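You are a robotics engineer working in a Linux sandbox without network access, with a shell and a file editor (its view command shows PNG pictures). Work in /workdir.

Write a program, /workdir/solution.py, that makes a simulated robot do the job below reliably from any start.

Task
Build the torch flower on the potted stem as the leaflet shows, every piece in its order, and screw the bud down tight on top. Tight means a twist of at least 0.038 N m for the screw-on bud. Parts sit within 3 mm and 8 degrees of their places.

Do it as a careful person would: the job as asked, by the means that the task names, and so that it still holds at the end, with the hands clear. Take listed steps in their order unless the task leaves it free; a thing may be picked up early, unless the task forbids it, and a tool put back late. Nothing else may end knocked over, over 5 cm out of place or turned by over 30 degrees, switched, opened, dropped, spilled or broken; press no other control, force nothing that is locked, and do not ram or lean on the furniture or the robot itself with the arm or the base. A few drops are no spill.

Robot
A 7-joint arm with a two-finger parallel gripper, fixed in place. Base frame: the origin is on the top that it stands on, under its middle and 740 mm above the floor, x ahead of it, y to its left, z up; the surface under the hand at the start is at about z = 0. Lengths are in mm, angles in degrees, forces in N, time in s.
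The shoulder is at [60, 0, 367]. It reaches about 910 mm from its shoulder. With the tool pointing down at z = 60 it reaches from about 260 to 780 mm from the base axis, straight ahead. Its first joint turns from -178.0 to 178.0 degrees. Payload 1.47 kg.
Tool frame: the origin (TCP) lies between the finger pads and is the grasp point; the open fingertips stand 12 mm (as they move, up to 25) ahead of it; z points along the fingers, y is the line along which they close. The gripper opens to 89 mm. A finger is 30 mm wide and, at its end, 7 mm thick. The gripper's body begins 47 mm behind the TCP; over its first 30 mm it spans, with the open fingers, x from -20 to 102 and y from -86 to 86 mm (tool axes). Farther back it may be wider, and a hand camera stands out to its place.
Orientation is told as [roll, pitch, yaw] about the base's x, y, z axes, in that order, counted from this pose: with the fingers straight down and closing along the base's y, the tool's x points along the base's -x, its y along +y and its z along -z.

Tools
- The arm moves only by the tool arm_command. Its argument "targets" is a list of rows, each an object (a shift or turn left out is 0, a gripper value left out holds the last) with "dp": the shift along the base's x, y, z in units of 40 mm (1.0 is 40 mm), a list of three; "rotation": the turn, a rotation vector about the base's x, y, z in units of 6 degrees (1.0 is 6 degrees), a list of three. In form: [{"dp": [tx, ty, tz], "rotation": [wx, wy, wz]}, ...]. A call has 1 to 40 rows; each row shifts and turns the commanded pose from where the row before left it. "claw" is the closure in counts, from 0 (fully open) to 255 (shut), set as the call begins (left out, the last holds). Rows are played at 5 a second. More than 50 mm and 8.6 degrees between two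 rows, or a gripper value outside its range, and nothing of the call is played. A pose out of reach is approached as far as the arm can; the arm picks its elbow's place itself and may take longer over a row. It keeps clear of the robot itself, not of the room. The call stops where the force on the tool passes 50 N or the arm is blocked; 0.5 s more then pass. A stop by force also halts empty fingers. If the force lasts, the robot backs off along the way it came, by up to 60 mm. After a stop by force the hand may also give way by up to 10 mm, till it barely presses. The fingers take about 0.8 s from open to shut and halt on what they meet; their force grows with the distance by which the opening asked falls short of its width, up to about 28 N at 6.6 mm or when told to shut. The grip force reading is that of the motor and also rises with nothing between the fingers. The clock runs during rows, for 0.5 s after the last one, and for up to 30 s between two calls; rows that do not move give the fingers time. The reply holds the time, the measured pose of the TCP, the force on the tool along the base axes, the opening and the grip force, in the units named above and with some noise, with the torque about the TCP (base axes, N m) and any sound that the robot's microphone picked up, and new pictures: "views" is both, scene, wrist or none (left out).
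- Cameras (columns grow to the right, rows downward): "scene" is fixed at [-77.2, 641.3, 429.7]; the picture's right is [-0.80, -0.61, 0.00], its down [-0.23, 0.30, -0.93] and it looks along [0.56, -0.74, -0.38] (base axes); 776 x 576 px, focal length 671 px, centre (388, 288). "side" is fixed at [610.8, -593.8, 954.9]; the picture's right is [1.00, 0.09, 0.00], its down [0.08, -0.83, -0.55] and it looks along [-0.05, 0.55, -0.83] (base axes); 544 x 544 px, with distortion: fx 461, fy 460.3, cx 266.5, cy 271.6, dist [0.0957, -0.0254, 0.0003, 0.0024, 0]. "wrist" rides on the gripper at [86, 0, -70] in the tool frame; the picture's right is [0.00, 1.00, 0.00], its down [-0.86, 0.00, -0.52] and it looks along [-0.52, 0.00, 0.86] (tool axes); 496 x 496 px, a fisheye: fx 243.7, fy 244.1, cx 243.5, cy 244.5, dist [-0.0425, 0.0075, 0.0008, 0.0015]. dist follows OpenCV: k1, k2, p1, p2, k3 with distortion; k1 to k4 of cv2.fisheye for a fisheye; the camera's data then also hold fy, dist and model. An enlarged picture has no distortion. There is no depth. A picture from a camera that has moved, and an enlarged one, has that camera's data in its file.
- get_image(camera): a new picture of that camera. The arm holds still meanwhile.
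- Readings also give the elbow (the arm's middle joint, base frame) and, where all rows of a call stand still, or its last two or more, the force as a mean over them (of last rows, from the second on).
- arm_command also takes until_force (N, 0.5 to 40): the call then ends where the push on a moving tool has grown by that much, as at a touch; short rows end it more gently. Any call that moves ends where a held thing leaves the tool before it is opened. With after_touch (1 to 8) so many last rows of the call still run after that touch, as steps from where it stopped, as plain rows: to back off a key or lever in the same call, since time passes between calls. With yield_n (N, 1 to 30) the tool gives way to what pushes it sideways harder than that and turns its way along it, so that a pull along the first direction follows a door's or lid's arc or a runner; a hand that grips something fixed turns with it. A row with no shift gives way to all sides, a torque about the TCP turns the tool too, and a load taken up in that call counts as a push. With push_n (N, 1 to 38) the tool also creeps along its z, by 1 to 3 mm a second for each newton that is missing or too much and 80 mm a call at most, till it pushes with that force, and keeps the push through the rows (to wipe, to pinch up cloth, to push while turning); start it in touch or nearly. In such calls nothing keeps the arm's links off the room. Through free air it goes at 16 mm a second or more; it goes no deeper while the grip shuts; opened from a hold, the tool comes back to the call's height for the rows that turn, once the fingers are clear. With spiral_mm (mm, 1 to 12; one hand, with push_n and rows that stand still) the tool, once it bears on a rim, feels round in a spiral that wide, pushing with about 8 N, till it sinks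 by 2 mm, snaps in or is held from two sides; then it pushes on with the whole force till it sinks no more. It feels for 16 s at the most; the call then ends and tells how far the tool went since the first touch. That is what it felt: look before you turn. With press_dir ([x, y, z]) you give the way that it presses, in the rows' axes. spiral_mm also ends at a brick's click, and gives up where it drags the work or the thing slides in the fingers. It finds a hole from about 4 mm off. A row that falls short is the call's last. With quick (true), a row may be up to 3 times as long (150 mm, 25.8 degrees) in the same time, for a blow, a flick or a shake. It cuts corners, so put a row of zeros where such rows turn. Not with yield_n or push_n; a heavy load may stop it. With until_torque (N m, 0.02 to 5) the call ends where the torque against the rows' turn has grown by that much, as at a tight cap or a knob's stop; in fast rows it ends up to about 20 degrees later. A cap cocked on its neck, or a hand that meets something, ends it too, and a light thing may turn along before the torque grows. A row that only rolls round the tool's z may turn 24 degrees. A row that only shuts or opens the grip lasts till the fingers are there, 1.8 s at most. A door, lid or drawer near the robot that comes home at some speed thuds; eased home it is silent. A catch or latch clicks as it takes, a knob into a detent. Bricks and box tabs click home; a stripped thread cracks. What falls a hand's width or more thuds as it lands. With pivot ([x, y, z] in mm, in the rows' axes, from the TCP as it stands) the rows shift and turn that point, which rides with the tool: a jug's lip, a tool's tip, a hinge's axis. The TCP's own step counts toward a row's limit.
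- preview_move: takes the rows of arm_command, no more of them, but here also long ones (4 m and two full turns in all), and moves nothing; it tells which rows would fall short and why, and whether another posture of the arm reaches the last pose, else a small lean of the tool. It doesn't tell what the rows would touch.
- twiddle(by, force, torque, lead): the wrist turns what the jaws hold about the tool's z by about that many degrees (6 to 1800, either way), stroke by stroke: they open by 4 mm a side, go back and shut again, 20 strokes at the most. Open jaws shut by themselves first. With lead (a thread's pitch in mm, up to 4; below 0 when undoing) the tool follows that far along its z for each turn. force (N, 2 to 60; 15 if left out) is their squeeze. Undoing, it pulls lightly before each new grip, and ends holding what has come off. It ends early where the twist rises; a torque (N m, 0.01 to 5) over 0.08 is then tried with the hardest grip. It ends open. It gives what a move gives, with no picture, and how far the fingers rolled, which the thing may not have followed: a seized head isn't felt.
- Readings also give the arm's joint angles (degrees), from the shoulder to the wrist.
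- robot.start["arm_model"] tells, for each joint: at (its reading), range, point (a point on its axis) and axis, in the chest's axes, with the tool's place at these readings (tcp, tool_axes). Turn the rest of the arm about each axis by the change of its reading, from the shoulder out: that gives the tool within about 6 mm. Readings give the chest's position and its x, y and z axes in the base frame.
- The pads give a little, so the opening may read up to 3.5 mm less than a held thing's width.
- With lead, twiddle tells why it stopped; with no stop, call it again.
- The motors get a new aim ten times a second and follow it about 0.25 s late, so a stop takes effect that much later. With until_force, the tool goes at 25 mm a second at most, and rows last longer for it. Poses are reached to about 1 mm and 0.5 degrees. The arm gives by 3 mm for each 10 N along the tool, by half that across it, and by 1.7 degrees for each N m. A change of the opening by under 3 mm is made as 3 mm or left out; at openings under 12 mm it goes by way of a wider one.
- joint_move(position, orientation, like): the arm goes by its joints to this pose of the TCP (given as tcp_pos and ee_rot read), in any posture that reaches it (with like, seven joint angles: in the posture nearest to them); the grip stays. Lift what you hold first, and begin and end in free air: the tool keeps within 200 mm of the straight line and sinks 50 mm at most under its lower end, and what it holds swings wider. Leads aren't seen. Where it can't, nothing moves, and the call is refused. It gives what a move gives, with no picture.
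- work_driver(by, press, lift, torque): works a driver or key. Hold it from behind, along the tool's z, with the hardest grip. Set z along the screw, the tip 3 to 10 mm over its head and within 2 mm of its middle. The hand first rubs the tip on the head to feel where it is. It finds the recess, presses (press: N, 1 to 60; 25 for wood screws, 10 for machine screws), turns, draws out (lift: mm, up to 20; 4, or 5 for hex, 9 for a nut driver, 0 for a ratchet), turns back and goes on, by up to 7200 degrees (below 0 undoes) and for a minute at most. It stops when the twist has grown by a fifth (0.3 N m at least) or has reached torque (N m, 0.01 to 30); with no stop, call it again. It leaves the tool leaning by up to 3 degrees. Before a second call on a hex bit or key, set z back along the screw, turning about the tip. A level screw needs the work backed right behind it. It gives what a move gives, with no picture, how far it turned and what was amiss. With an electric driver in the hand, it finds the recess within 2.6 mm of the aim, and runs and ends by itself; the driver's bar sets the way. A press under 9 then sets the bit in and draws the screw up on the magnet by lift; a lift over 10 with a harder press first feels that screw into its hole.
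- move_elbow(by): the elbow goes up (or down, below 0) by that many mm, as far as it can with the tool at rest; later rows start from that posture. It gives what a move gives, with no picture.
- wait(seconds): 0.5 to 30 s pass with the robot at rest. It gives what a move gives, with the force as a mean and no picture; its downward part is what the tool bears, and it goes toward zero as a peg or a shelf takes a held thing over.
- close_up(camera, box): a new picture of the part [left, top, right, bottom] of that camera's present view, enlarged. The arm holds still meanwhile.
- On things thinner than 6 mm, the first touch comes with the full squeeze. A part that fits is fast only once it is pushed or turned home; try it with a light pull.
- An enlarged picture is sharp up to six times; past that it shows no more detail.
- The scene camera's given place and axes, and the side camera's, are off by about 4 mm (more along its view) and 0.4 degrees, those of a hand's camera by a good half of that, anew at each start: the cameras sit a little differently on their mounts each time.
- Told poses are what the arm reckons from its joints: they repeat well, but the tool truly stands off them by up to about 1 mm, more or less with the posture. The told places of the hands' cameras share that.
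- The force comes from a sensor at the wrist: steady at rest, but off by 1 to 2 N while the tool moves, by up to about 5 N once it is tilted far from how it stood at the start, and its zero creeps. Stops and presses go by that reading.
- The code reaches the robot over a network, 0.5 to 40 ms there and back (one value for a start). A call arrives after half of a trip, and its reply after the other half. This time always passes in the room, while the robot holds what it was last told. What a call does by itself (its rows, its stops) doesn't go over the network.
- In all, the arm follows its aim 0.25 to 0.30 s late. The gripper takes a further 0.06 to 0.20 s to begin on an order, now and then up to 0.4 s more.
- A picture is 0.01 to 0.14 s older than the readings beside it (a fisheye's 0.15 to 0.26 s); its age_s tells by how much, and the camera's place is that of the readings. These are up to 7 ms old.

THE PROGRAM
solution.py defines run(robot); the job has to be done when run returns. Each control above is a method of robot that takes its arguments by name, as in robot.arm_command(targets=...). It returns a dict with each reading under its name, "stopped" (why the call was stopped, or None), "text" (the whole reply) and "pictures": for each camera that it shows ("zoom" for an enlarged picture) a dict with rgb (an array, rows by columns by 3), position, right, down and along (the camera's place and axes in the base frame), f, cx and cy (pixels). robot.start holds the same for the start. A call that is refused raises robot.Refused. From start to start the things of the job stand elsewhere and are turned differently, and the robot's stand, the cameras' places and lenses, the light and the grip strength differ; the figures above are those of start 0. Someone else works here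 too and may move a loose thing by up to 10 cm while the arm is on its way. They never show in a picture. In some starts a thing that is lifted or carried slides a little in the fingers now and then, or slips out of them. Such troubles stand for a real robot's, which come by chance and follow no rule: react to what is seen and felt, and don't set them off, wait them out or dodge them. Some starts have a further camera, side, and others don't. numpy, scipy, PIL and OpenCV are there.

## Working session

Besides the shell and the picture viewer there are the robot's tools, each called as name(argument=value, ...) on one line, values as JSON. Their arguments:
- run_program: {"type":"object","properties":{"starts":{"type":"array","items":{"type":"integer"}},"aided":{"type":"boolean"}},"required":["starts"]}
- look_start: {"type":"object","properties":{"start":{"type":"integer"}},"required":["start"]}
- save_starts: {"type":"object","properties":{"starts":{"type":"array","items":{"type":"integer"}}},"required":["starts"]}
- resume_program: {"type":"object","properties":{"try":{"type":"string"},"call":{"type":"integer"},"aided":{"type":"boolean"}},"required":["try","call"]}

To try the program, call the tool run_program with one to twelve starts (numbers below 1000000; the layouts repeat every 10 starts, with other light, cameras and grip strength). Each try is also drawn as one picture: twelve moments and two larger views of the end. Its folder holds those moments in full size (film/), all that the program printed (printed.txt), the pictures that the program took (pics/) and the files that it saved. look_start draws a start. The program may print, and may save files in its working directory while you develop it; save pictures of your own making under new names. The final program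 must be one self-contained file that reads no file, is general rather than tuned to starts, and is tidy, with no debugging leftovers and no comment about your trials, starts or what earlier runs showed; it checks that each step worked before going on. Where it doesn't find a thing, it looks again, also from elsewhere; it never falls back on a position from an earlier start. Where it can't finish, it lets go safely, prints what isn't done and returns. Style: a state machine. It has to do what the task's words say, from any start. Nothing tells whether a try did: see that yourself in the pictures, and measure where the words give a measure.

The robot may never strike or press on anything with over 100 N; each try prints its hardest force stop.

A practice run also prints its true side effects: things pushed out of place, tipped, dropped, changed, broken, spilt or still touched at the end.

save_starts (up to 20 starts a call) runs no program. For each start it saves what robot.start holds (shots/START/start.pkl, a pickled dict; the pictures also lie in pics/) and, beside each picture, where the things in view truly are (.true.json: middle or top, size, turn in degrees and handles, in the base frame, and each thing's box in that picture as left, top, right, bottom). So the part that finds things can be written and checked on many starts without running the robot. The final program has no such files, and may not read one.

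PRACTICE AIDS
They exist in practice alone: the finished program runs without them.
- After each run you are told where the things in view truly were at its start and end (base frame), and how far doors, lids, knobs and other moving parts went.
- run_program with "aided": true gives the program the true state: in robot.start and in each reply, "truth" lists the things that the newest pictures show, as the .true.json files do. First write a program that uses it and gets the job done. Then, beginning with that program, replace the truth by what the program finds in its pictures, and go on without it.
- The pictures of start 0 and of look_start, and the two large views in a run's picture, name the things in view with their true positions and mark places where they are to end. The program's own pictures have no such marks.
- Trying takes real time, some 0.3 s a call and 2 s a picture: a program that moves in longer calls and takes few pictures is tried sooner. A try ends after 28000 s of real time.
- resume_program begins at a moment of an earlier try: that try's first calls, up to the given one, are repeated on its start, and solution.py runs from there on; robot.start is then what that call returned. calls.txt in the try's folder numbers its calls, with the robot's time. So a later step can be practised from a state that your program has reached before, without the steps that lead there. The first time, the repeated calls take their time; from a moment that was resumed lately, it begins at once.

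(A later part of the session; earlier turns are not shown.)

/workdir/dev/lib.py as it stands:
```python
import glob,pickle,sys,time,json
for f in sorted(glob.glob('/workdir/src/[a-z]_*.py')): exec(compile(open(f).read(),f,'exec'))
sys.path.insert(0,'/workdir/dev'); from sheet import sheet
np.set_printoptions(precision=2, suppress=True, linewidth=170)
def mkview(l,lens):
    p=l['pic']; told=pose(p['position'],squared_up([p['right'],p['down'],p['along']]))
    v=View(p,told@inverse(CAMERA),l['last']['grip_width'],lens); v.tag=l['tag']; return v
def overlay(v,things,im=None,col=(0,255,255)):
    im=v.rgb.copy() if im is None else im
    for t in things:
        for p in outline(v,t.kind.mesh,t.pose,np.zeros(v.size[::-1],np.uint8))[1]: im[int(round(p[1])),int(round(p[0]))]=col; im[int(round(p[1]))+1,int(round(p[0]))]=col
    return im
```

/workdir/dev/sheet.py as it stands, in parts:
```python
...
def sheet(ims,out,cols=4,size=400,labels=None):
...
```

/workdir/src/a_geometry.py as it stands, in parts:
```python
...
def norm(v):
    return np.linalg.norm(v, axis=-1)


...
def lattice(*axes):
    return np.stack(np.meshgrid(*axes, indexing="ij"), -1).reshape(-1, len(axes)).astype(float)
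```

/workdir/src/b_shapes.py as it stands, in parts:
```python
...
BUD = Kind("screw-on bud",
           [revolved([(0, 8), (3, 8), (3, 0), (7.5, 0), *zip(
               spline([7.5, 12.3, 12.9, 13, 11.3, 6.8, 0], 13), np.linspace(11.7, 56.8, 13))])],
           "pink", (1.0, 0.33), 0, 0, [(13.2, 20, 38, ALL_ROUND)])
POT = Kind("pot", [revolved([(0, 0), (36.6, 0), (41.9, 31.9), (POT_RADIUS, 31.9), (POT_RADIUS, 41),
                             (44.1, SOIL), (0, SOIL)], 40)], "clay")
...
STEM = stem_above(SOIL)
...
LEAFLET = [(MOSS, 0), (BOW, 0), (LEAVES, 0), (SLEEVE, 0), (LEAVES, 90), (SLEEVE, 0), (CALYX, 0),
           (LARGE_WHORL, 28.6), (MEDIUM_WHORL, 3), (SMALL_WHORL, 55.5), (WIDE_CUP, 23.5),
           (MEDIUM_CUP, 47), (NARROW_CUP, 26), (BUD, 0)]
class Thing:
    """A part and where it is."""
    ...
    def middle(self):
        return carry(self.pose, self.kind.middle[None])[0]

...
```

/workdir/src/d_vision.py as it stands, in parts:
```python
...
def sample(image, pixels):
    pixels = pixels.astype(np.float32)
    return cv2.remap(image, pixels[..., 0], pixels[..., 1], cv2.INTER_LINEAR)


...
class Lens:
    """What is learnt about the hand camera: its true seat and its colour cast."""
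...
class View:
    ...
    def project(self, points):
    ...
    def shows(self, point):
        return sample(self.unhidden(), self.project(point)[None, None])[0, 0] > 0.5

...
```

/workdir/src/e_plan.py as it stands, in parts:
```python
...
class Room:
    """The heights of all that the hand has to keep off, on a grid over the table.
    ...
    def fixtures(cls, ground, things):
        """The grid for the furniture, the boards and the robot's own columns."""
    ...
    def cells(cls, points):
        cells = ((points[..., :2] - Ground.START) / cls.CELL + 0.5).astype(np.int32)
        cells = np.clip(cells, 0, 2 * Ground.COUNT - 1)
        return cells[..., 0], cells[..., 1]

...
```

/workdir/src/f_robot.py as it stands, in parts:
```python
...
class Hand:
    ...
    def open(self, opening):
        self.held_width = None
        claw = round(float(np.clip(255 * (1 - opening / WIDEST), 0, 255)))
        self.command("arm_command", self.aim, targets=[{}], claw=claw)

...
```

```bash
LOG = open('log.txt', 'w'); FITS = []; VIEWS = []; TRUTH = {}; J = [None]
def say(*a):
    print(*a, file=LOG, flush=True)
def f1(x): return np.round(np.asarray(x, float), 1).tolist()
class Spy:
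    def __init__(s, robot): s.r = robot; s.start = robot.start; s.Refused = robot.Refused; s.n = 0
    def __getattr__(s, name):
        def call(**k):
            short = {a: (len(b) if a == 'targets' else f1(b) if isinstance(b, list) else b) for a, b in k.items() if a not in ('orientation', 'camera', 'box')}
            try: r = getattr(s.r, name)(**k)
            except s.Refused as e:
                say('   !REFUSED', name, short, e); raise
            s.n += 1
            if r.get('truth'): TRUTH['now'] = r['truth']
            if name not in ('get_image', 'close_up'):
                extra = [l for l in r['text'].split('\n') if l and not l.startswith(('time', 'tcp_pos', 'ee_rot', 'force', 'torque', 'grip_w', 'grasp_f', 'joint a', 'elbow', 'chest'))]
                say(f"   c{s.n} {r['time']:.0f}s {name[:5]}", short, r['tcp_pos'], 'F', r['force'], 'T', r['torque'][2], 'w', r['grip_width'], np.round(r['joint angles']).astype(int).tolist(), *(['!', r['stopped']] if r['stopped'] else []), *extra)
            return r
        return call
_view = Hand.view
def view(self, picture):
    v = _view(self, picture); v.id = len(VIEWS); v.truth = TRUTH.get('now')
    VIEWS.append(dict(pic={**picture, 'rgb': cv2.imencode('.png', picture['rgb'])[1]}, tool=v.tool, opening=v.opening, truth=v.truth, state=J[0] and J[0].state_name))
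    return v
Hand.view = view
def true_err(t, truth):
    c = [u for u in truth or [] if u['name'] == t.kind.name or (t.kind.name in ('stem', 'pot') and 'pot' in u['name'])]
    if not c: return ''
    u = min(c, key=lambda u: norm(u['centre'] - t.middle)); e = t.middle - u['centre']
    if t.kind.name in ('stem', 'pot'): return f"err{f1(e[:2])}"
    ti = tilt(t.pose); y = heading(t.pose)
    return f"err{f1(e)} tilt {ti:.1f}/{u['tilt']} " + (f"yawerr {wrap(y - u['yaw'], 360 / t.kind.folds):.1f}" if t.kind.folds and ti < 20 else '')
_fit = Fit.__init__
def fit(self, kind, guess, views, reach, spread=(15, 15, 15, 10, 10, 10), others=(), frame=np.eye(4)):
    _fit(self, kind, guess, views, reach, spread, others, frame)
    st = J[0].state_name
    FITS.append(dict(state=st, n=len(J[0].stack), kind=kind.name, guess=guess, pose=self.pose, views=[v.id for v in views], match=self.match, reach=reach, spread=spread, frame=frame, others=[(o.kind.name, o.pose) for o in others]))
    if st not in ('survey', 'search'):
        say(f'  fit#{len(FITS) - 1} {kind.name} {self.match:.2f} moved {f1(self.middle - Thing(kind, guess).middle)} {angle_between(guess, self.pose):.1f}deg', true_err(self, views[-1].truth))
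Fit.__init__ = fit
_find = find_part
def find_part(kind, views, others, around=None):
    t0 = time.time(); f = _find(kind, views, others, around)
    truth = sum([v.truth or [] for v in views], [])
    say('  found', kind.name, *((f'{f.match:.2f}', f1(f.middle), true_err(f, truth)) if f else ('NONE',)), f'{time.time() - t0:.1f}s')
    return f
SEQ = []
def wrap_state(name):
    inner = getattr(Job, name)
    def outer(self):
        self.state_name = name; say(f'{name.upper()} {len(self.stack)} {self.kind.name if len(self.stack) < 14 else ""} real {time.time() - T0:.0f}s'); SEQ.append((len(self.stack), name))
        try: r = inner(self)
        except Exception as e:
            say('  !EXC', repr(e)); SEQ.append((len(self.stack), type(e).__name__.upper())); raise
        if name in ('choose', 'adjust') and self.plan:
            p = self.plan; i = np.argmin(np.abs(p.grasps.poses - inverse(p.thing.pose) @ p.pick).sum((1, 2)))
            say(f'  plan cost {p.cost:.1f} lean {p.grasps.leans[i]} wtilt {180 - tilt(p.pick):.0f} contact {p.grasps.contact[i]:.1f} drop {max(0, STEM_TOP - self.level - p.grasps.stem_room[i]):.0f} width {p.grasps.width} pick {f1(p.pick[:3, 3])}')
        if name == 'survey': say('  lens', f1(self.hand.lens.seat[:3, 3]), self.hand.lens.cast.round(2).tolist(), 'pot', self.pot is not None and f1(self.pot[:2, 3]))
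        return r
    setattr(Job, name, outer)
for s in State:
    if s.name != 'END': wrap_state(s.name.lower())
Job.state_name = 'start'
def run(robot):
    global T0
    T0 = time.time(); job = J[0] = Job(Spy(robot))
    try:
        globals().get('prepare', lambda job: None)(job)
        job.run()
    except Exception:
        traceback.print_exc(); say(traceback.format_exc())
    usual = ['choose', 'reach', 'pick', 'carry', 'thread', 'release', 'inspect']
    print('; '.join(f"{n}:" + ' '.join(q) for n in range(15) for q in [[s for k, s in SEQ if k == n]] if q and q != usual))
    say('STACK', [(t.kind.name, round(float(wrap(heading(t.pose) - job.facing - y, 360 / t.kind.folds)), 1)) for t, (_, y) in zip(job.stack, LEAFLET) if t.kind.folds])
    pickle.dump(dict(views=VIEWS, fits=FITS, seat=job.hand.lens.seat, cast=job.hand.lens.cast, pot=job.pot, facing=job.facing, fixed=cv2.imencode('.png', job.fixed.astype(np.uint16))[1],
                     loose=[(t.kind.name, t.pose) for t in job.loose], stack=[(t.kind.name, t.pose) for t in job.stack], arm={k: robot.start.get(k) for k in ('arm_model', 'chest position')}), open('log.pkl', 'wb'))
EOF
cat > dev/mk.sh <<'EOF'
#!/bin/bash
cat /workdir/src/[a-z]_*.py "$@" > /workdir/solution.py
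EOF
cat > dev/t12.py <<'EOF'
exec(open('/workdir/dev/lib.py').read())
K={k.name:k for k,_ in LEAFLET}; K['pot']=POT; K['stem']=STEM
for s in map(int,sys.argv[1:]):
    D=pickle.load(open(f'runs/009_start{s}/log.pkl','rb')); H,B,T=pickle.load(open(f'dev/scene{s}.pkl','rb'))
    T=[Thing(K[n],p) for n,p in T]; T=T[:2]+[t for t in T[2:] if any(u['name']==t.kind.name and norm(u['centre']-t.middle)<9 for u in D['known'])]
    class G: furniture=lambda:H; boards=lambda:B
    fixed=Room.fixtures(G,T); arm=Arm(D['start'])
    pot=T[0].pose; z=SOIL; stack=[T[0]]; loose=T[2:]; print(s,'pot',pot[:2,3])
    for k,yaw in LEAFLET:
        seat=raised(pot,z if k is not BUD else 233)@turn(UP,yaw); z+=k.rise
        t=next((t for t in loose if t.kind is k),None)
        if t:
            loose.remove(t); t0=time.time(); seats=seat@spins(k if k is not BOW else MOSS)
            p=Planner(arm,seats,Room(fixed,loose+stack+[T[1]]),Room(fixed,loose+stack),[],False).best(t)
            r=norm(t.middle[:2]-[60,0])
            if p:
                g=inverse(p.thing.pose)@p.pick; i=np.argmin(np.abs(p.grasps.poses-g).sum((1,2)))
                print(f'  {k.name[:9]:9} r{r:.0f} t{tilt(t.pose):.0f} cost {p.cost:.1f} lean {p.grasps.leans[i]} wtilt {180-tilt(p.pick):.0f} con {p.grasps.contact[i]:.1f} drop {max(0,STEM_TOP-seat[2,3]-p.grasps.stem_room[i]):.0f}',f'{time.time()-t0:.1f}s')
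            else: print('  ',k.name,r,tilt(t.pose),'NO PLAN')
        stack.append(Thing(k,seat))
EOF
python3 dev/t12.py 20 24; bash dev/mk.sh dev/dbg.py
```

```text
20 pot [515.04 -67.33]
  moss disc r201 t1 cost 10.5 lean -45 wtilt 46 con 3.4 drop 0 4.3s
  ribbon bo r268 t1 cost 10.8 lean 62 wtilt 62 con 4.1 drop 0 1.2s
  leaf pair r456 t33 cost 5.4 lean -45 wtilt 21 con 10.2 drop 0 1.3s
  large who r790 t0 cost 5.0 lean 38 wtilt 38 con 6.2 drop 0 1.7s
  medium wh r673 t0 cost 5.4 lean 30 wtilt 30 con 5.0 drop 0 1.5s
  small who r746 t0 cost 6.6 lean 10 wtilt 10 con 3.5 drop 0 1.3s
  wide peta r653 t0 cost 1.9 lean 0 wtilt 0 con 12.0 drop 0 1.5s
  medium pe r568 t0 cost 1.8 lean 0 wtilt 0 con 13.0 drop 0 1.5s
  narrow pe r590 t2 cost 1.9 lean 0 wtilt 2 con 13.0 drop 0 1.9s
   screw-on bud 392.1940589522238 87.44591677229214 NO PLAN
24 pot [391.73 347.8 ]
  moss disc r238 t1 cost 13.3 lean -28 wtilt 27 con 4.8 drop 120 1.4s
  ribbon bo r235 t23 cost 10.3 lean -45 wtilt 26 con 2.8 drop 0 0.7s
  leaf pair r501 t29 cost 7.1 lean -45 wtilt 26 con 7.3 drop 0 0.7s
  stem slee r510 t1 cost 5.7 lean 38 wtilt 37 con 9.7 drop 22 4.0s
  leaf pair r447 t41 cost 7.8 lean 38 wtilt 4 con 3.1 drop 0 0.7s
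  calyx     r315 t1 cost 9.4 lean -36 wtilt 36 con 3.1 drop 0 0.9s
  large who r783 t0 cost 5.1 lean 38 wtilt 38 con 6.2 drop 0 0.7s
  medium wh r635 t0 cost 5.5 lean 30 wtilt 30 con 4.9 drop 0 0.7s
  small who r731 t1 cost 6.0 lean 10 wtilt 10 con 3.8 drop 0 1.0s
  wide peta r662 t7 cost 2.0 lean 0 wtilt 7 con 12.0 drop 0 0.8s
  medium pe r573 t1 cost 1.8 lean 0 wtilt 1 con 13.0 drop 0 0.7s
  narrow pe r630 t49 cost 3.5 lean 10 wtilt 39 con 13.0 drop 0 0.7s
```

```bash
cd /workdir; cat > dev/t13.py <<'EOF'
exec(open('/workdir/dev/lib.py').read())
K={k.name:k for k,_ in LEAFLET}; K['pot']=POT; K['stem']=STEM
ims=[]
for s in (20,21,25,27,28,29):
    D=pickle.load(open(f'runs/009_start{s}/log.pkl','rb')); H,B,T=pickle.load(open(f'dev/scene{s}.pkl','rb'))
    T=[Thing(K[n],p) for n,p in T]
    class G: furniture=lambda:H; boards=lambda:B
    room=Room(Room.fixtures(G,T),T); t=[t for t in T if t.kind is BUD][0]; x,y=room.cells(t.middle)
    ims.append(np.dstack([np.clip(room.near[x-50:x+50,y-50:y+50]*4+30,0,255).astype(np.uint8)[::-1,::-1]]*3))
    V=[mkview(l,Lens()) for l in D['log'] if l['tag']=='tile']; v=min([v for v in V if v.shows(t.middle)],key=lambda v:norm((v.eye-t.middle)[:2]))
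    g=np.arange(100,-100,-.5); ims.append(sample(v.rgb,v.project(lattice(t.middle[0]+g,t.middle[1]+g,[15])).reshape(400,400,2)))
sheet(ims,'v/a.png',6,300)
EOF
python3 dev/t13.py
```

```text
(no output)
```

View /workdir/v/a.png

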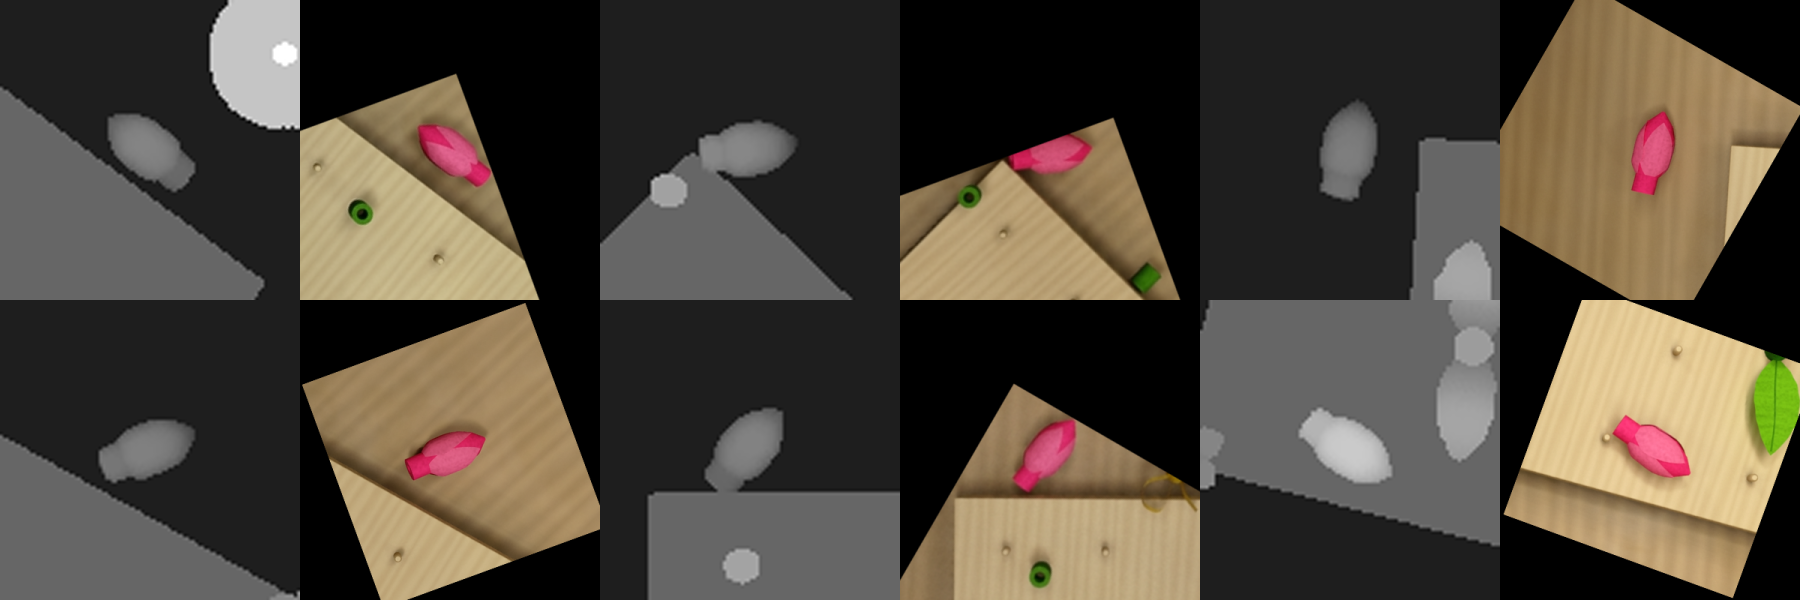

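run_program(starts=[37,33], aided=true)

```text
start 37: the program ran to its end; ended at 252 s after 312 calls; force stops 0; side effects: none; picture: runs/010_start37/film.png
truly, at the start (base frame, mm): weighted stem pot middle [502.0, -104.0, 118.0], turned -128.0 degrees; moss disc middle [191.0, 83.0, 23.0], turned -29.0 degrees; ribbon bow middle [332.0, 288.0, 10.0], turned -29.0 degrees; leaf pair middle [309.0, 252.0, 26.0], turned -29.0 degrees; stem sleeve middle [198.0, 175.0, 26.0], turned -3.0 degrees; leaf pair middle [277.0, 195.0, 26.0], turned -29.0 degrees; stem sleeve middle [180.0, 206.0, 8.0], turned 131.0 degrees; calyx middle [339.0, -5.0, 24.0], turned 128.0 degrees; large whorl middle [804.0, -223.0, 26.0], turned -44.0 degrees; medium whorl middle [706.0, -123.0, 26.0], turned -44.0 degrees; small whorl middle [697.0, -378.0, 29.0], turned 32.0 degrees; wide petal cup middle [597.0, -166.0, 35.0], turned -40.0 degrees; medium petal cup middle [534.0, -262.0, 35.0], turned 171.0 degrees; narrow petal cup middle [593.0, -406.0, 17.0], turned -44.0 degrees; screw-on bud middle [455.0, 99.0, 12.0], turned -146.0 degrees; greenery board middle [292.0, 141.0, 13.0], turned -29.0 degrees
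truly, at the end (base frame, mm): weighted stem pot middle [502.0, -104.0, 118.0], turned -128.0 degrees; moss disc middle [191.0, 83.0, 23.0], turned -29.0 degrees; ribbon bow middle [332.0, 288.0, 10.0], turned -29.0 degrees; leaf pair middle [309.0, 252.0, 26.0], turned -29.0 degrees; stem sleeve middle [198.0, 175.0, 26.0], turned -3.0 degrees; leaf pair middle [277.0, 195.0, 26.0], turned -29.0 degrees; stem sleeve middle [180.0, 206.0, 8.0], turned 131.0 degrees; calyx middle [339.0, -5.0, 24.0], turned 128.0 degrees; large whorl middle [804.0, -223.0, 26.0], turned -44.0 degrees; medium whorl middle [706.0, -123.0, 26.0], turned -44.0 degrees; small whorl middle [697.0, -378.0, 29.0], turned 32.0 degrees; wide petal cup middle [597.0, -166.0, 35.0], turned -40.0 degrees; medium petal cup middle [534.0, -262.0, 35.0], turned 171.0 degrees; narrow petal cup middle [593.0, -406.0, 17.0], turned -44.0 degrees; screw-on bud middle [455.0, 99.0, 12.0], turned -146.0 degrees
Not done: moss disc, ribbon bow, leaf pair, stem sleeve, leaf pair, stem sleeve, calyx, large whorl, medium whorl, small whorl, wide petal cup, medium petal cup, narrow petal cup, screw-on bud. Stopped at the moss disc: the pot or a part was not found.
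0:survey survey choose search survey choose search survey choose search survey choose search survey choose search survey choose search survey give_up finish

start 33: the program ran to its end; ended at 265 s after 320 calls; force stops 0; side effects: none; picture: runs/010_start33/film.png
truly, at the start (base frame, mm): weighted stem pot middle [276.0, -383.0, 118.0], turned -162.0 degrees; moss disc middle [226.0, -90.0, 23.0], turned -78.0 degrees; ribbon bow middle [259.0, -240.0, 24.0], turned 154.0 degrees; leaf pair middle [452.0, 20.0, 25.0], turned 51.0 degrees; stem sleeve middle [484.0, -233.0, 8.0], turned 33.0 degrees; leaf pair middle [414.0, -122.0, 26.0], turned 50.0 degrees; stem sleeve middle [347.0, -248.0, 26.0], turned 31.0 degrees; calyx middle [311.0, -157.0, 24.0], turned -78.0 degrees; large whorl middle [418.0, -726.0, 26.0], turned -90.0 degrees; medium whorl middle [423.0, -585.0, 26.0], turned -90.0 degrees; small whorl middle [263.0, -758.0, 29.0], turned -81.0 degrees; wide petal cup middle [320.0, -576.0, 35.0], turned 56.0 degrees; medium petal cup middle [241.0, -582.0, 35.0], turned -87.0 degrees; narrow petal cup middle [129.0, -694.0, 17.0], turned -135.0 degrees; screw-on bud middle [309.0, 23.0, 12.0], turned 123.0 degrees; greenery board middle [336.0, -129.0, 13.0], turned -78.0 degrees
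truly, at the end (base frame, mm): weighted stem pot middle [276.0, -383.0, 118.0], turned -162.0 degrees; moss disc middle [226.0, -90.0, 23.0], turned -78.0 degrees; ribbon bow middle [259.0, -240.0, 24.0], turned 154.0 degrees; leaf pair middle [452.0, 20.0, 25.0], turned 51.0 degrees; stem sleeve middle [484.0, -233.0, 8.0], turned 33.0 degrees; leaf pair middle [414.0, -122.0, 26.0], turned 50.0 degrees; stem sleeve middle [347.0, -248.0, 26.0], turned 31.0 degrees; calyx middle [311.0, -157.0, 24.0], turned -78.0 degrees; large whorl middle [418.0, -726.0, 26.0], turned -90.0 degrees; medium whorl middle [423.0, -585.0, 26.0], turned -90.0 degrees; small whorl middle [263.0, -758.0, 29.0], turned -81.0 degrees; wide petal cup middle [320.0, -576.0, 35.0], turned 56.0 degrees; medium petal cup middle [241.0, -582.0, 35.0], turned -87.0 degrees; narrow petal cup middle [129.0, -694.0, 17.0], turned -135.0 degrees; screw-on bud middle [309.0, 23.0, 12.0], turned 123.0 degrees
Not done: moss disc, ribbon bow, leaf pair, stem sleeve, leaf pair, stem sleeve, calyx, large whorl, medium whorl, small whorl, wide petal cup, medium petal cup, narrow petal cup, screw-on bud. Stopped at the moss disc: the pot or a part was not found.
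0:survey survey choose search survey choose search survey choose search survey choose search survey choose search survey choose search survey give_up finish
```

```bash
cd /workdir && ls && ls runs | tail -5 && cat runs/010_start33/log.txt | cut -c1-220 | head -80
```

```text
dev
pics
runs
shots
solution.py
src
start0
v
009_start27
009_start28
009_start29
010_start33
010_start37
SURVEY 0 moss disc real 0s
   c1 2s arm_c {'targets': 1, 'claw': 255} [408.3, -22.3, 332.4] F [-0.2, 0.1, -0.1] T 0.0 w 0.0 [73, -55, -58, 135, -44, 84, -144] mean force: [0.01, -0.02, -0.06] joints allow a turn about the tool's z of: [360.0, -50.
   c2 4s joint {'position': [439.2, 94.9, 330.5], 'like': [14.3, -23.4, -0.9, 142.4, 1.7, 50.1, -160.8]} [439.4, 95.1, 330.7] F [0.6, 0.2, 0.0] T -0.01 w 0.0 [16, -23, -2, 142, 1, 50, -160]
   c3 5s joint {'position': [404.3, 184.7, 328.4], 'like': [28.3, -24.4, -1.0, 144.2, 2.8, 47.8, -138.5]} [404.4, 184.5, 328.4] F [0.3, 0.7, -0.3] T -0.02 w 0.0 [29, -24, -1, 144, 2, 48, -138]
   c4 7s joint {'position': [286.4, 318.0, 324.3], 'like': [55.1, -26.5, -1.2, 147.9, 2.1, 42.6, -92.0]} [285.6, 318.3, 324.4] F [0.4, 0.2, -0.4] T 0.01 w 0.0 [55, -26, -1, 148, 2, 43, -92]
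   c5 9s joint {'position': [-45.6, 397.7, 316.0], 'like': [105.0, -24.4, -0.0, 150.5, 0.0, 31.9, -0.0]} [-46.3, 397.9, 315.8] F [0.4, 0.5, -0.2] T 0.02 w 0.0 [103, -24, 2, 151, 2, 32, -1]
   c6 10s arm_c {'targets': 3} [-45.8, 398.1, 315.9] F [0.3, 0.5, -0.1] T 0.02 w 0.0 [103, -24, 2, 151, 2, 32, -1] mean force: [0.25, 0.49, -0.07] joints allow a turn about the tool's z of: [210.0, -220.0]
   c9 12s joint {'position': [201.5, 386.9, 315.9], 'like': [70.0, -24.4, -0.0, 150.5, 0.0, 31.9, -0.0]} [201.8, 386.5, 315.8] F [0.3, 0.7, -0.3] T 0.01 w 0.0 [71, -24, -1, 150, 0, 32, 0]
   c10 13s arm_c {'targets': 3} [201.7, 386.5, 315.8] F [0.2, 0.7, -0.2] T 0.0 w 0.0 [71, -24, -1, 150, -1, 32, 0] mean force: [0.35, 0.61, -0.37] joints allow a turn about the tool's z of: [200.0, -220.0]
   c15 16s joint {'position': [397.9, 236.1, 315.8], 'like': [35.0, -24.4, -0.0, 150.5, 0.0, 31.9, -0.0]} [398.0, 235.9, 316.0] F [0.3, 0.5, -0.3] T -0.02 w 0.0 [35, -24, 0, 151, 0, 32, 0]
   c16 17s arm_c {'targets': 3} [398.0, 235.9, 316.0] F [0.3, 0.4, -0.3] T -0.02 w 0.0 [35, -24, 0, 151, 0, 32, 0] mean force: [0.33, 0.47, -0.22] joints allow a turn about the tool's z of: [200.0, -220.0]
   c23 19s joint {'position': [472.5, 0.0, 316.4], 'like': [0.0, -24.4, -0.0, 150.5, 0.0, 31.9, -0.0]} [472.9, -0.2, 316.3] F [0.5, 0.3, -0.5] T -0.03 w 0.0 [0, -24, 0, 150, 0, 32, 0]
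   c24 20s arm_c {'targets': 3} [472.9, 0.2, 316.2] F [0.5, 0.3, -0.4] T -0.02 w 0.0 [0, -24, 0, 150, 0, 32, 0] mean force: [0.47, 0.39, -0.34] joints allow a turn about the tool's z of: [220.0, -220.0]
   c32 23s joint {'position': [398.3, -236.5, 316.1], 'like': [-35.0, -24.4, -0.0, 150.5, 0.0, 31.9, 0.0]} [398.2, -236.7, 315.6] F [0.3, 0.8, -0.4] T -0.05 w 0.0 [-35, -24, 0, 150, 0, 32, 0]
   c33 25s arm_c {'targets': 3} [398.3, -236.7, 315.6] F [0.3, 0.7, -0.3] T -0.04 w 0.0 [-35, -24, 0, 150, 0, 32, 0] mean force: [0.37, 0.61, -0.34] joints allow a turn about the tool's z of: [220.0, -220.0]
   c41 28s joint {'position': [201.3, -387.3, 316.1], 'like': [-70.0, -24.4, -0.0, 150.5, -0.0, 31.9, 0.0]} [200.9, -387.2, 316.6] F [0.5, 0.3, -0.2] T -0.03 w 0.0 [-68, -24, -2, 150, -1, 32, 1]
   c42 29s arm_c {'targets': 3} [201.4, -387.1, 316.5] F [0.5, 0.2, -0.2] T -0.03 w 0.0 [-68, -24, -2, 150, -1, 32, 1] mean force: [0.62, 0.24, -0.24] joints allow a turn about the tool's z of: [220.0, -220.0]
   c50 31s joint {'position': [-45.8, -398.1, 316.1], 'like': [-105.0, -24.4, -0.0, 150.5, -0.0, 31.9, 0.0]} [-46.4, -398.2, 316.2] F [0.5, -0.1, -0.1] T -0.03 w 0.0 [-103, -24, -2, 150, -2, 32, 1]
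   c51 32s arm_c {'targets': 3} [-45.9, -398.4, 316.3] F [0.6, -0.1, -0.1] T -0.04 w 0.0 [-103, -24, -2, 150, -2, 32, 1] mean force: [0.46, -0.1, -0.1] joints allow a turn about the tool's z of: [220.0, -120.0]
   c59 36s arm_c {'targets': 1, 'claw': 0} [-45.9, -398.4, 316.2] F [0.6, -0.1, -0.1] T -0.04 w 88.8 [-103, -24, -2, 150, -2, 32, 1] mean force: [0.48, -0.08, -0.13] joints allow a turn about the tool's z of: [220.0, -12
   c60 39s joint {'position': [276.0, -383.0, 282.0], 'like': [-60.7, -2.7, -0.0, 127.8, 0.0, 54.9, 120.0]} [276.2, -383.3, 281.7] F [0.7, 0.2, 0.0] T -0.01 w 88.8 [-64, -2, 4, 128, 0, 55, 120]
   c61 40s arm_c {'targets': 3} [275.7, -383.5, 281.7] F [0.8, 0.1, -0.1] T -0.01 w 88.8 [-64, -3, 4, 128, 0, 55, 120] mean force: [0.7, 0.23, -0.08] joints allow a turn about the tool's z of: [50.0, -290.0]
   c64 44s joint {'position': [275.7, -383.5, 281.9], 'like': [-60.7, -2.7, 0.0, 127.8, 0.0, 54.9, 0.0]} [275.7, -383.5, 281.4] F [0.4, 0.3, -0.3] T -0.01 w 88.8 [-59, -2, -2, 128, 0, 55, 0]
   c65 45s arm_c {'targets': 3} [275.7, -383.6, 281.4] F [0.5, 0.1, -0.3] T 0.0 w 88.8 [-59, -2, -2, 128, 0, 55, 0] mean force: [0.41, 0.23, -0.27] joints allow a turn about the tool's z of: [170.0, -170.0]
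   c68 48s joint {'position': [275.8, -383.4, 282.0], 'like': [-60.7, -2.7, 0.0, 127.8, 0.0, 54.9, -120.0]} [275.7, -383.5, 281.9] F [0.5, 0.4, -0.1] T -0.01 w 88.8 [-54, -3, -7, 128, 0, 55, -120]
   c69 50s arm_c {'targets': 3} [275.7, -383.5, 281.9] F [0.5, 0.3, -0.3] T -0.01 w 88.8 [-54, -3, -7, 128, 0, 55, -120] mean force: [0.53, 0.37, -0.25] joints allow a turn about the tool's z of: [290.0, -50.0]
  found leaf pair 0.97 [451.6, 19.9, 24.1] err[-0.4, -0.1, -0.9] tilt 23.6/24  2.0s
  found leaf pair 1.00 [413.5, -122.2, 25.9] err[-0.5, -0.2, -0.1] tilt 0.1/0 yawerr -0.3 0.9s
  found large whorl 0.99 [417.8, -723.5, 25.2] err[-0.2, 2.5, -0.8] tilt 0.1/0 yawerr 0.3 2.2s
  found medium whorl 1.00 [422.9, -583.4, 25.1] err[-0.1, 1.6, -0.9] tilt 0.1/0 yawerr 0.6 0.5s
  found small whorl 0.97 [262.6, -758.7, 28.1] err[-0.4, -0.7, -0.9] tilt 0.3/0 yawerr 0.6 0.6s
  found wide petal cup 0.98 [319.8, -576.0, 33.8] err[-0.2, 0.0, -1.2] tilt 0.8/0 yawerr 1.1 0.6s
  found ribbon bow 0.75 [259.0, -237.3, 23.2] err[-0.0, 2.7, -0.8] tilt 0.3/0 yawerr 0.5 1.6s
  found medium petal cup 0.92 [240.8, -582.3, 34.4] err[-0.2, -0.3, -0.6] tilt 0.8/0 yawerr 0.7 0.5s
  found screw-on bud NONE 0.2s
  found moss disc NONE 0.4s
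  found narrow petal cup 0.70 [127.9, -691.6, 22.1] err[-1.1, 2.4, 5.1] tilt 16.6/0 yawerr -2.2 2.2s
  found calyx 0.99 [309.7, -154.5, 23.5] err[-1.3, 2.5, -0.5] tilt 0.4/0 yawerr 1.0 1.0s
  found stem sleeve 1.00 [346.1, -248.3, 25.7] err[-0.9, -0.3, -0.3] tilt 0.7/0  0.6s
  found stem sleeve 0.78 [482.9, -232.5, 7.6] err[-1.1, 0.5, -0.4] tilt 0.4/0  0.6s
  lens [-0.2, -0.9, 0.7] [0.01, 0.01] pot [274.8, -383.0]
SURVEY 0 moss disc real 48s
   c72 69s arm_c {'targets': 1, 'claw': 255} [275.7, -383.5, 281.9] F [0.3, 0.5, -0.2] T -0.01 w 0.0 [-54, -3, -7, 128, 0, 55, -120] mean force: [0.41, 0.42, -0.22] joints allow a turn about the tool's z of: [290.0, -50.
   c73 70s arm_c {'targets': 1} [275.8, -383.7, 286.6] F [0.3, 0.5, -0.2] T -0.01 w 0.0 [-54, -3, -7, 127, 0, 56, -120] joints allow a turn about the tool's z of: [290.0, -50.0]
   c74 73s joint {'position': [75.7, -439.8, 315.8], 'like': [-88.0, -14.2, -0.0, 138.1, 0.0, 42.0, 0.0]} [75.5, -439.8, 316.1] F [0.7, 0.3, -0.1] T -0.03 w 0.0 [-85, -14, -3, 138, -1, 42, 1]
   c75 74s arm_c {'targets': 3} [75.8, -439.9, 316.3] F [0.6, 0.2, -0.2] T -0.02 w 0.0 [-85, -14, -3, 138, -1, 42, 1] mean force: [0.61, 0.32, -0.16] joints allow a turn about the tool's z of: [180.0, -220.0]
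   c81 77s joint {'position': [325.6, -351.4, 316.4], 'like': [-53.0, -14.2, -0.0, 138.1, 0.0, 42.0, 0.0]} [324.7, -352.0, 316.0] F [0.5, 0.4, -0.2] T -0.03 w 0.0 [-52, -14, -1, 138, 0, 42, 0]
   c82 79s arm_c {'targets': 3} [325.8, -351.5, 316.1] F [0.5, 0.6, -0.1] T -0.04 w 0.0 [-52, -14, -1, 138, 0, 42, 0] mean force: [0.58, 0.53, -0.2] joints allow a turn about the tool's z of: [180.0, -220.0]
   c87 81s joint {'position': [479.1, -135.7, 316.4], 'like': [-18.0, -14.2, -0.0, 138.1, 0.0, 42.0, -0.0]} [479.4, -134.4, 316.8] F [0.4, 0.3, -0.5] T -0.02 w 0.0 [-18, -14, 0, 138, 0, 42, 1]
   c88 82s arm_c {'targets': 3} [479.4, -135.6, 316.3] F [0.1, 0.3, -0.6] T -0.02 w 0.0 [-18, -14, 0, 138, 0, 42, 0] mean force: [0.29, 0.35, -0.65] joints allow a turn about the tool's z of: [180.0, -220.0]
   c92 84s joint {'position': [501.1, -3.3, 316.3], 'like': [-0.5, -14.1, -0.0, 138.0, -0.0, 42.2, 0.1]} [501.3, -3.7, 316.7] F [0.5, 0.3, -0.5] T -0.01 w 0.0 [0, -14, 0, 138, 0, 42, 0]
   c93 85s joint {'position': [496.5, 63.5, 316.2], 'like': [8.3, -14.1, -0.0, 138.1, -0.0, 42.1, 0.0]} [496.2, 62.8, 316.4] F [0.4, 0.4, -0.2] T -0.01 w 0.0 [8, -14, 0, 138, 0, 42, 0]
   c94 86s joint {'position': [490.4, 96.4, 316.1], 'like': [12.6, -14.1, -0.0, 138.1, 0.0, 42.1, 0.0]} [490.0, 96.1, 316.4] F [-0.1, 0.4, -0.2] T -0.02 w 0.0 [10, -14, 2, 138, 1, 42, -1]
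   c95 87s joint {'position': [481.8, 128.8, 316.0], 'like': [17.0, -14.2, 0.0, 138.1, 0.0, 42.0, -0.0]} [481.7, 128.1, 316.1] F [0.5, 0.6, -0.1] T -0.02 w 0.0 [16, -14, 0, 138, 0, 42, 0]
   c96 89s arm_c {'targets': 3} [481.3, 128.8, 316.0] F [0.6, 0.4, -0.4] T -0.02 w 0.0 [16, -14, 0, 138, 0, 42, 0] mean force: [0.5, 0.41, -0.29] joints allow a turn about the tool's z of: [220.0, -180.0]
   c99 90s joint {'position': [470.7, 160.3, 316.5], 'like': [21.3, -14.0, 0.0, 137.8, 0.1, 42.3, -0.1]} [470.9, 160.2, 315.9] F [0.3, 0.6, -0.3] T -0.02 w 0.0 [19, -14, 3, 138, 1, 42, -1]
   c100 91s joint {'position': [457.2, 191.1, 316.4], 'like': [25.7, -14.0, 0.0, 137.9, 0.1, 42.2, -0.1]} [457.3, 191.1, 316.3] F [0.7, 0.4, -0.6] T -0.01 w 0.0 [25, -14, 1, 138, 0, 42, 0]
   c101 92s joint {'position': [441.3, 220.9, 316.3], 'like': [30.1, -14.1, 0.0, 137.9, 0.1, 42.2, -0.1]} [441.5, 221.6, 316.6] F [0.1, 0.7, -0.3] T -0.04 w 0.0 [27, -14, 3, 138, 1, 42, -1]
   c102 93s joint {'position': [423.3, 249.3, 316.2], 'like': [34.5, -14.1, 0.0, 138.0, 0.1, 42.2, -0.1]} [422.9, 249.2, 316.2] F [0.1, 0.6, 0.2] T -0.02 w 0.0 [33, -14, 1, 138, 0, 42, 0]
   c103 95s joint {'position': [331.1, 346.7, 315.9], 'like': [52.0, -14.2, 0.0, 138.1, 0.0, 42.0, -0.0]} [331.3, 346.1, 315.9] F [0.2, 0.8, -0.2] T -0.01 w 0.0 [52, -14, 0, 138, 0, 42, 0]
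   c104 97s arm_c {'targets': 3} [331.1, 347.1, 316.0] F [0.0, 0.6, -0.1] T -0.02 w 0.0 [52, -14, 0, 138, 0, 42, 0] mean force: [0.25, 0.77, -0.09] joints allow a turn about the tool's z of: [180.0, -220.0]
   c107 100s joint {'position': [83.7, 439.2, 316.1], 'like': [87.0, -14.2, 0.0, 138.1, 0.0, 42.0, -0.0]} [85.0, 438.8, 315.3] F [0.5, 0.7, -0.2] T 0.01 w 0.0 [84, -14, 2, 138, 1, 42, -1]
   c108 102s arm_c {'targets': 3} [83.5, 439.5, 316.8] F [0.4, 0.6, -0.1] T 0.0 w 0.0 [84, -14, 3, 138, 1, 42, -1] mean force: [0.29, 0.61, -0.2] joints allow a turn about the tool's z of: [190.0, -180.0]
  found screw-on bud 0.91 [309.1, 22.8, 11.5] err[0.1, -0.2, -0.5] tilt 88.5/88  0.6s
  found moss disc NONE 0.3s
  lens [-0.2, -0.9, 0.7] [0.01, -0.0] pot [275.1, -383.2]
CHOOSE 0 moss disc real 74s
SEARCH 0 moss disc real 74s
SURVEY 0 moss disc real 74s
   c115 108s arm_c {'targets': 1, 'claw': 255} [83.6, 439.5, 316.7] F [0.2, 0.5, -0.2] T 0.0 w 0.0 [84, -14, 3, 138, 1, 42, -1] mean force: [0.2, 0.61, -0.1] joints allow a turn about the tool's z of: [190.0, -180.0]
   c116 110s joint {'position': [-46.3, 397.8, 316.4], 'like': [105.0, -24.4, -0.0, 150.5, 0.0, 31.9, -0.0]} [-46.6, 397.3, 316.4] F [0.3, 1.0, -0.1] T 0.02 w 0.0 [103, -25, 2, 151, 2, 32, -1]
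   c117 111s arm_c {'targets': 3} [-46.2, 397.5, 316.4] F [0.4, 1.1, -0.1] T 0.03 w 0.0 [103, -25, 2, 150, 2, 32, -1] mean force: [0.22, 1.08, -0.18] joints allow a turn about the tool's z of: [210.0, -220.0]
   c120 113s joint {'position': [201.6, 386.8, 316.0], 'like': [70.0, -24.4, -0.0, 150.5, 0.0, 31.9, -0.0]} [202.0, 386.3, 315.5] F [0.2, 0.8, -0.1] T -0.01 w 0.0 [71, -24, -1, 151, 0, 32, 0]
   c121 114s arm_c {'targets': 3} [201.7, 386.4, 315.5] F [0.3, 0.6, -0.1] T 0.0 w 0.0 [71, -24, -1, 151, 0, 32, 0] mean force: [0.25, 0.69, -0.17] joints allow a turn about the tool's z of: [200.0, -220.0]
   c126 116s joint {'position': [398.3, 236.0, 316.1], 'like': [35.0, -24.4, -0.0, 150.5, 0.0, 31.9, -0.0]} [398.9, 235.8, 316.2] F [0.1, 0.4, -0.3] T -0.02 w 0.0 [35, -24, -1, 150, 0, 32, 0]
   c127 118s arm_c {'targets': 3} [398.6, 236.1, 316.1] F [0.0, 0.4, -0.3] T -0.02 w 0.0 [35, -24, 0, 150, 0, 32, 0] mean force: [-0.06, 0.45, -0.3] joints allow a turn about the tool's z of: [200.0, -220.0]
   c132 119s joint {'position': [472.8, -0.2, 315.8], 'like': [0.0, -24.4, -0.0, 150.5, 0.0, 31.9, -0.0]} [472.8, -0.9, 316.2] F [0.5, 0.2, 0.2] T -0.04 w 0.0 [0, -24, 0, 150, 0, 32, 0]
   c133 121s arm_c {'targets': 3} [473.2, -0.7, 316.1] F [0.2, 0.4, 0.2] T -0.03 w 0.0 [0, -24, 0, 150, 0, 32, 0] mean force: [0.21, 0.49, 0.09] joints allow a turn about the tool's z of: [220.0, -220.0]
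   c136 122s joint {'position': [398.3, -236.7, 316.1], 'like': [-35.0, -24.4, -0.0, 150.5, 0.0, 31.9, 0.0]} [397.3, -237.6, 315.9] F [-0.1, 0.3, -0.3] T -0.04 w 0.0 [-35, -24, 0, 150, 1, 32, -1]
   c137 124s arm_c {'targets': 3} [398.2, -237.2, 315.9] F [0.3, 0.4, -0.3] T -0.03 w 0.0 [-35, -24, 0, 150, 0, 32, 0] mean force: [0.27, 0.42, -0.24] joints allow a turn about the tool's z of: [220.0, -220.0]
```

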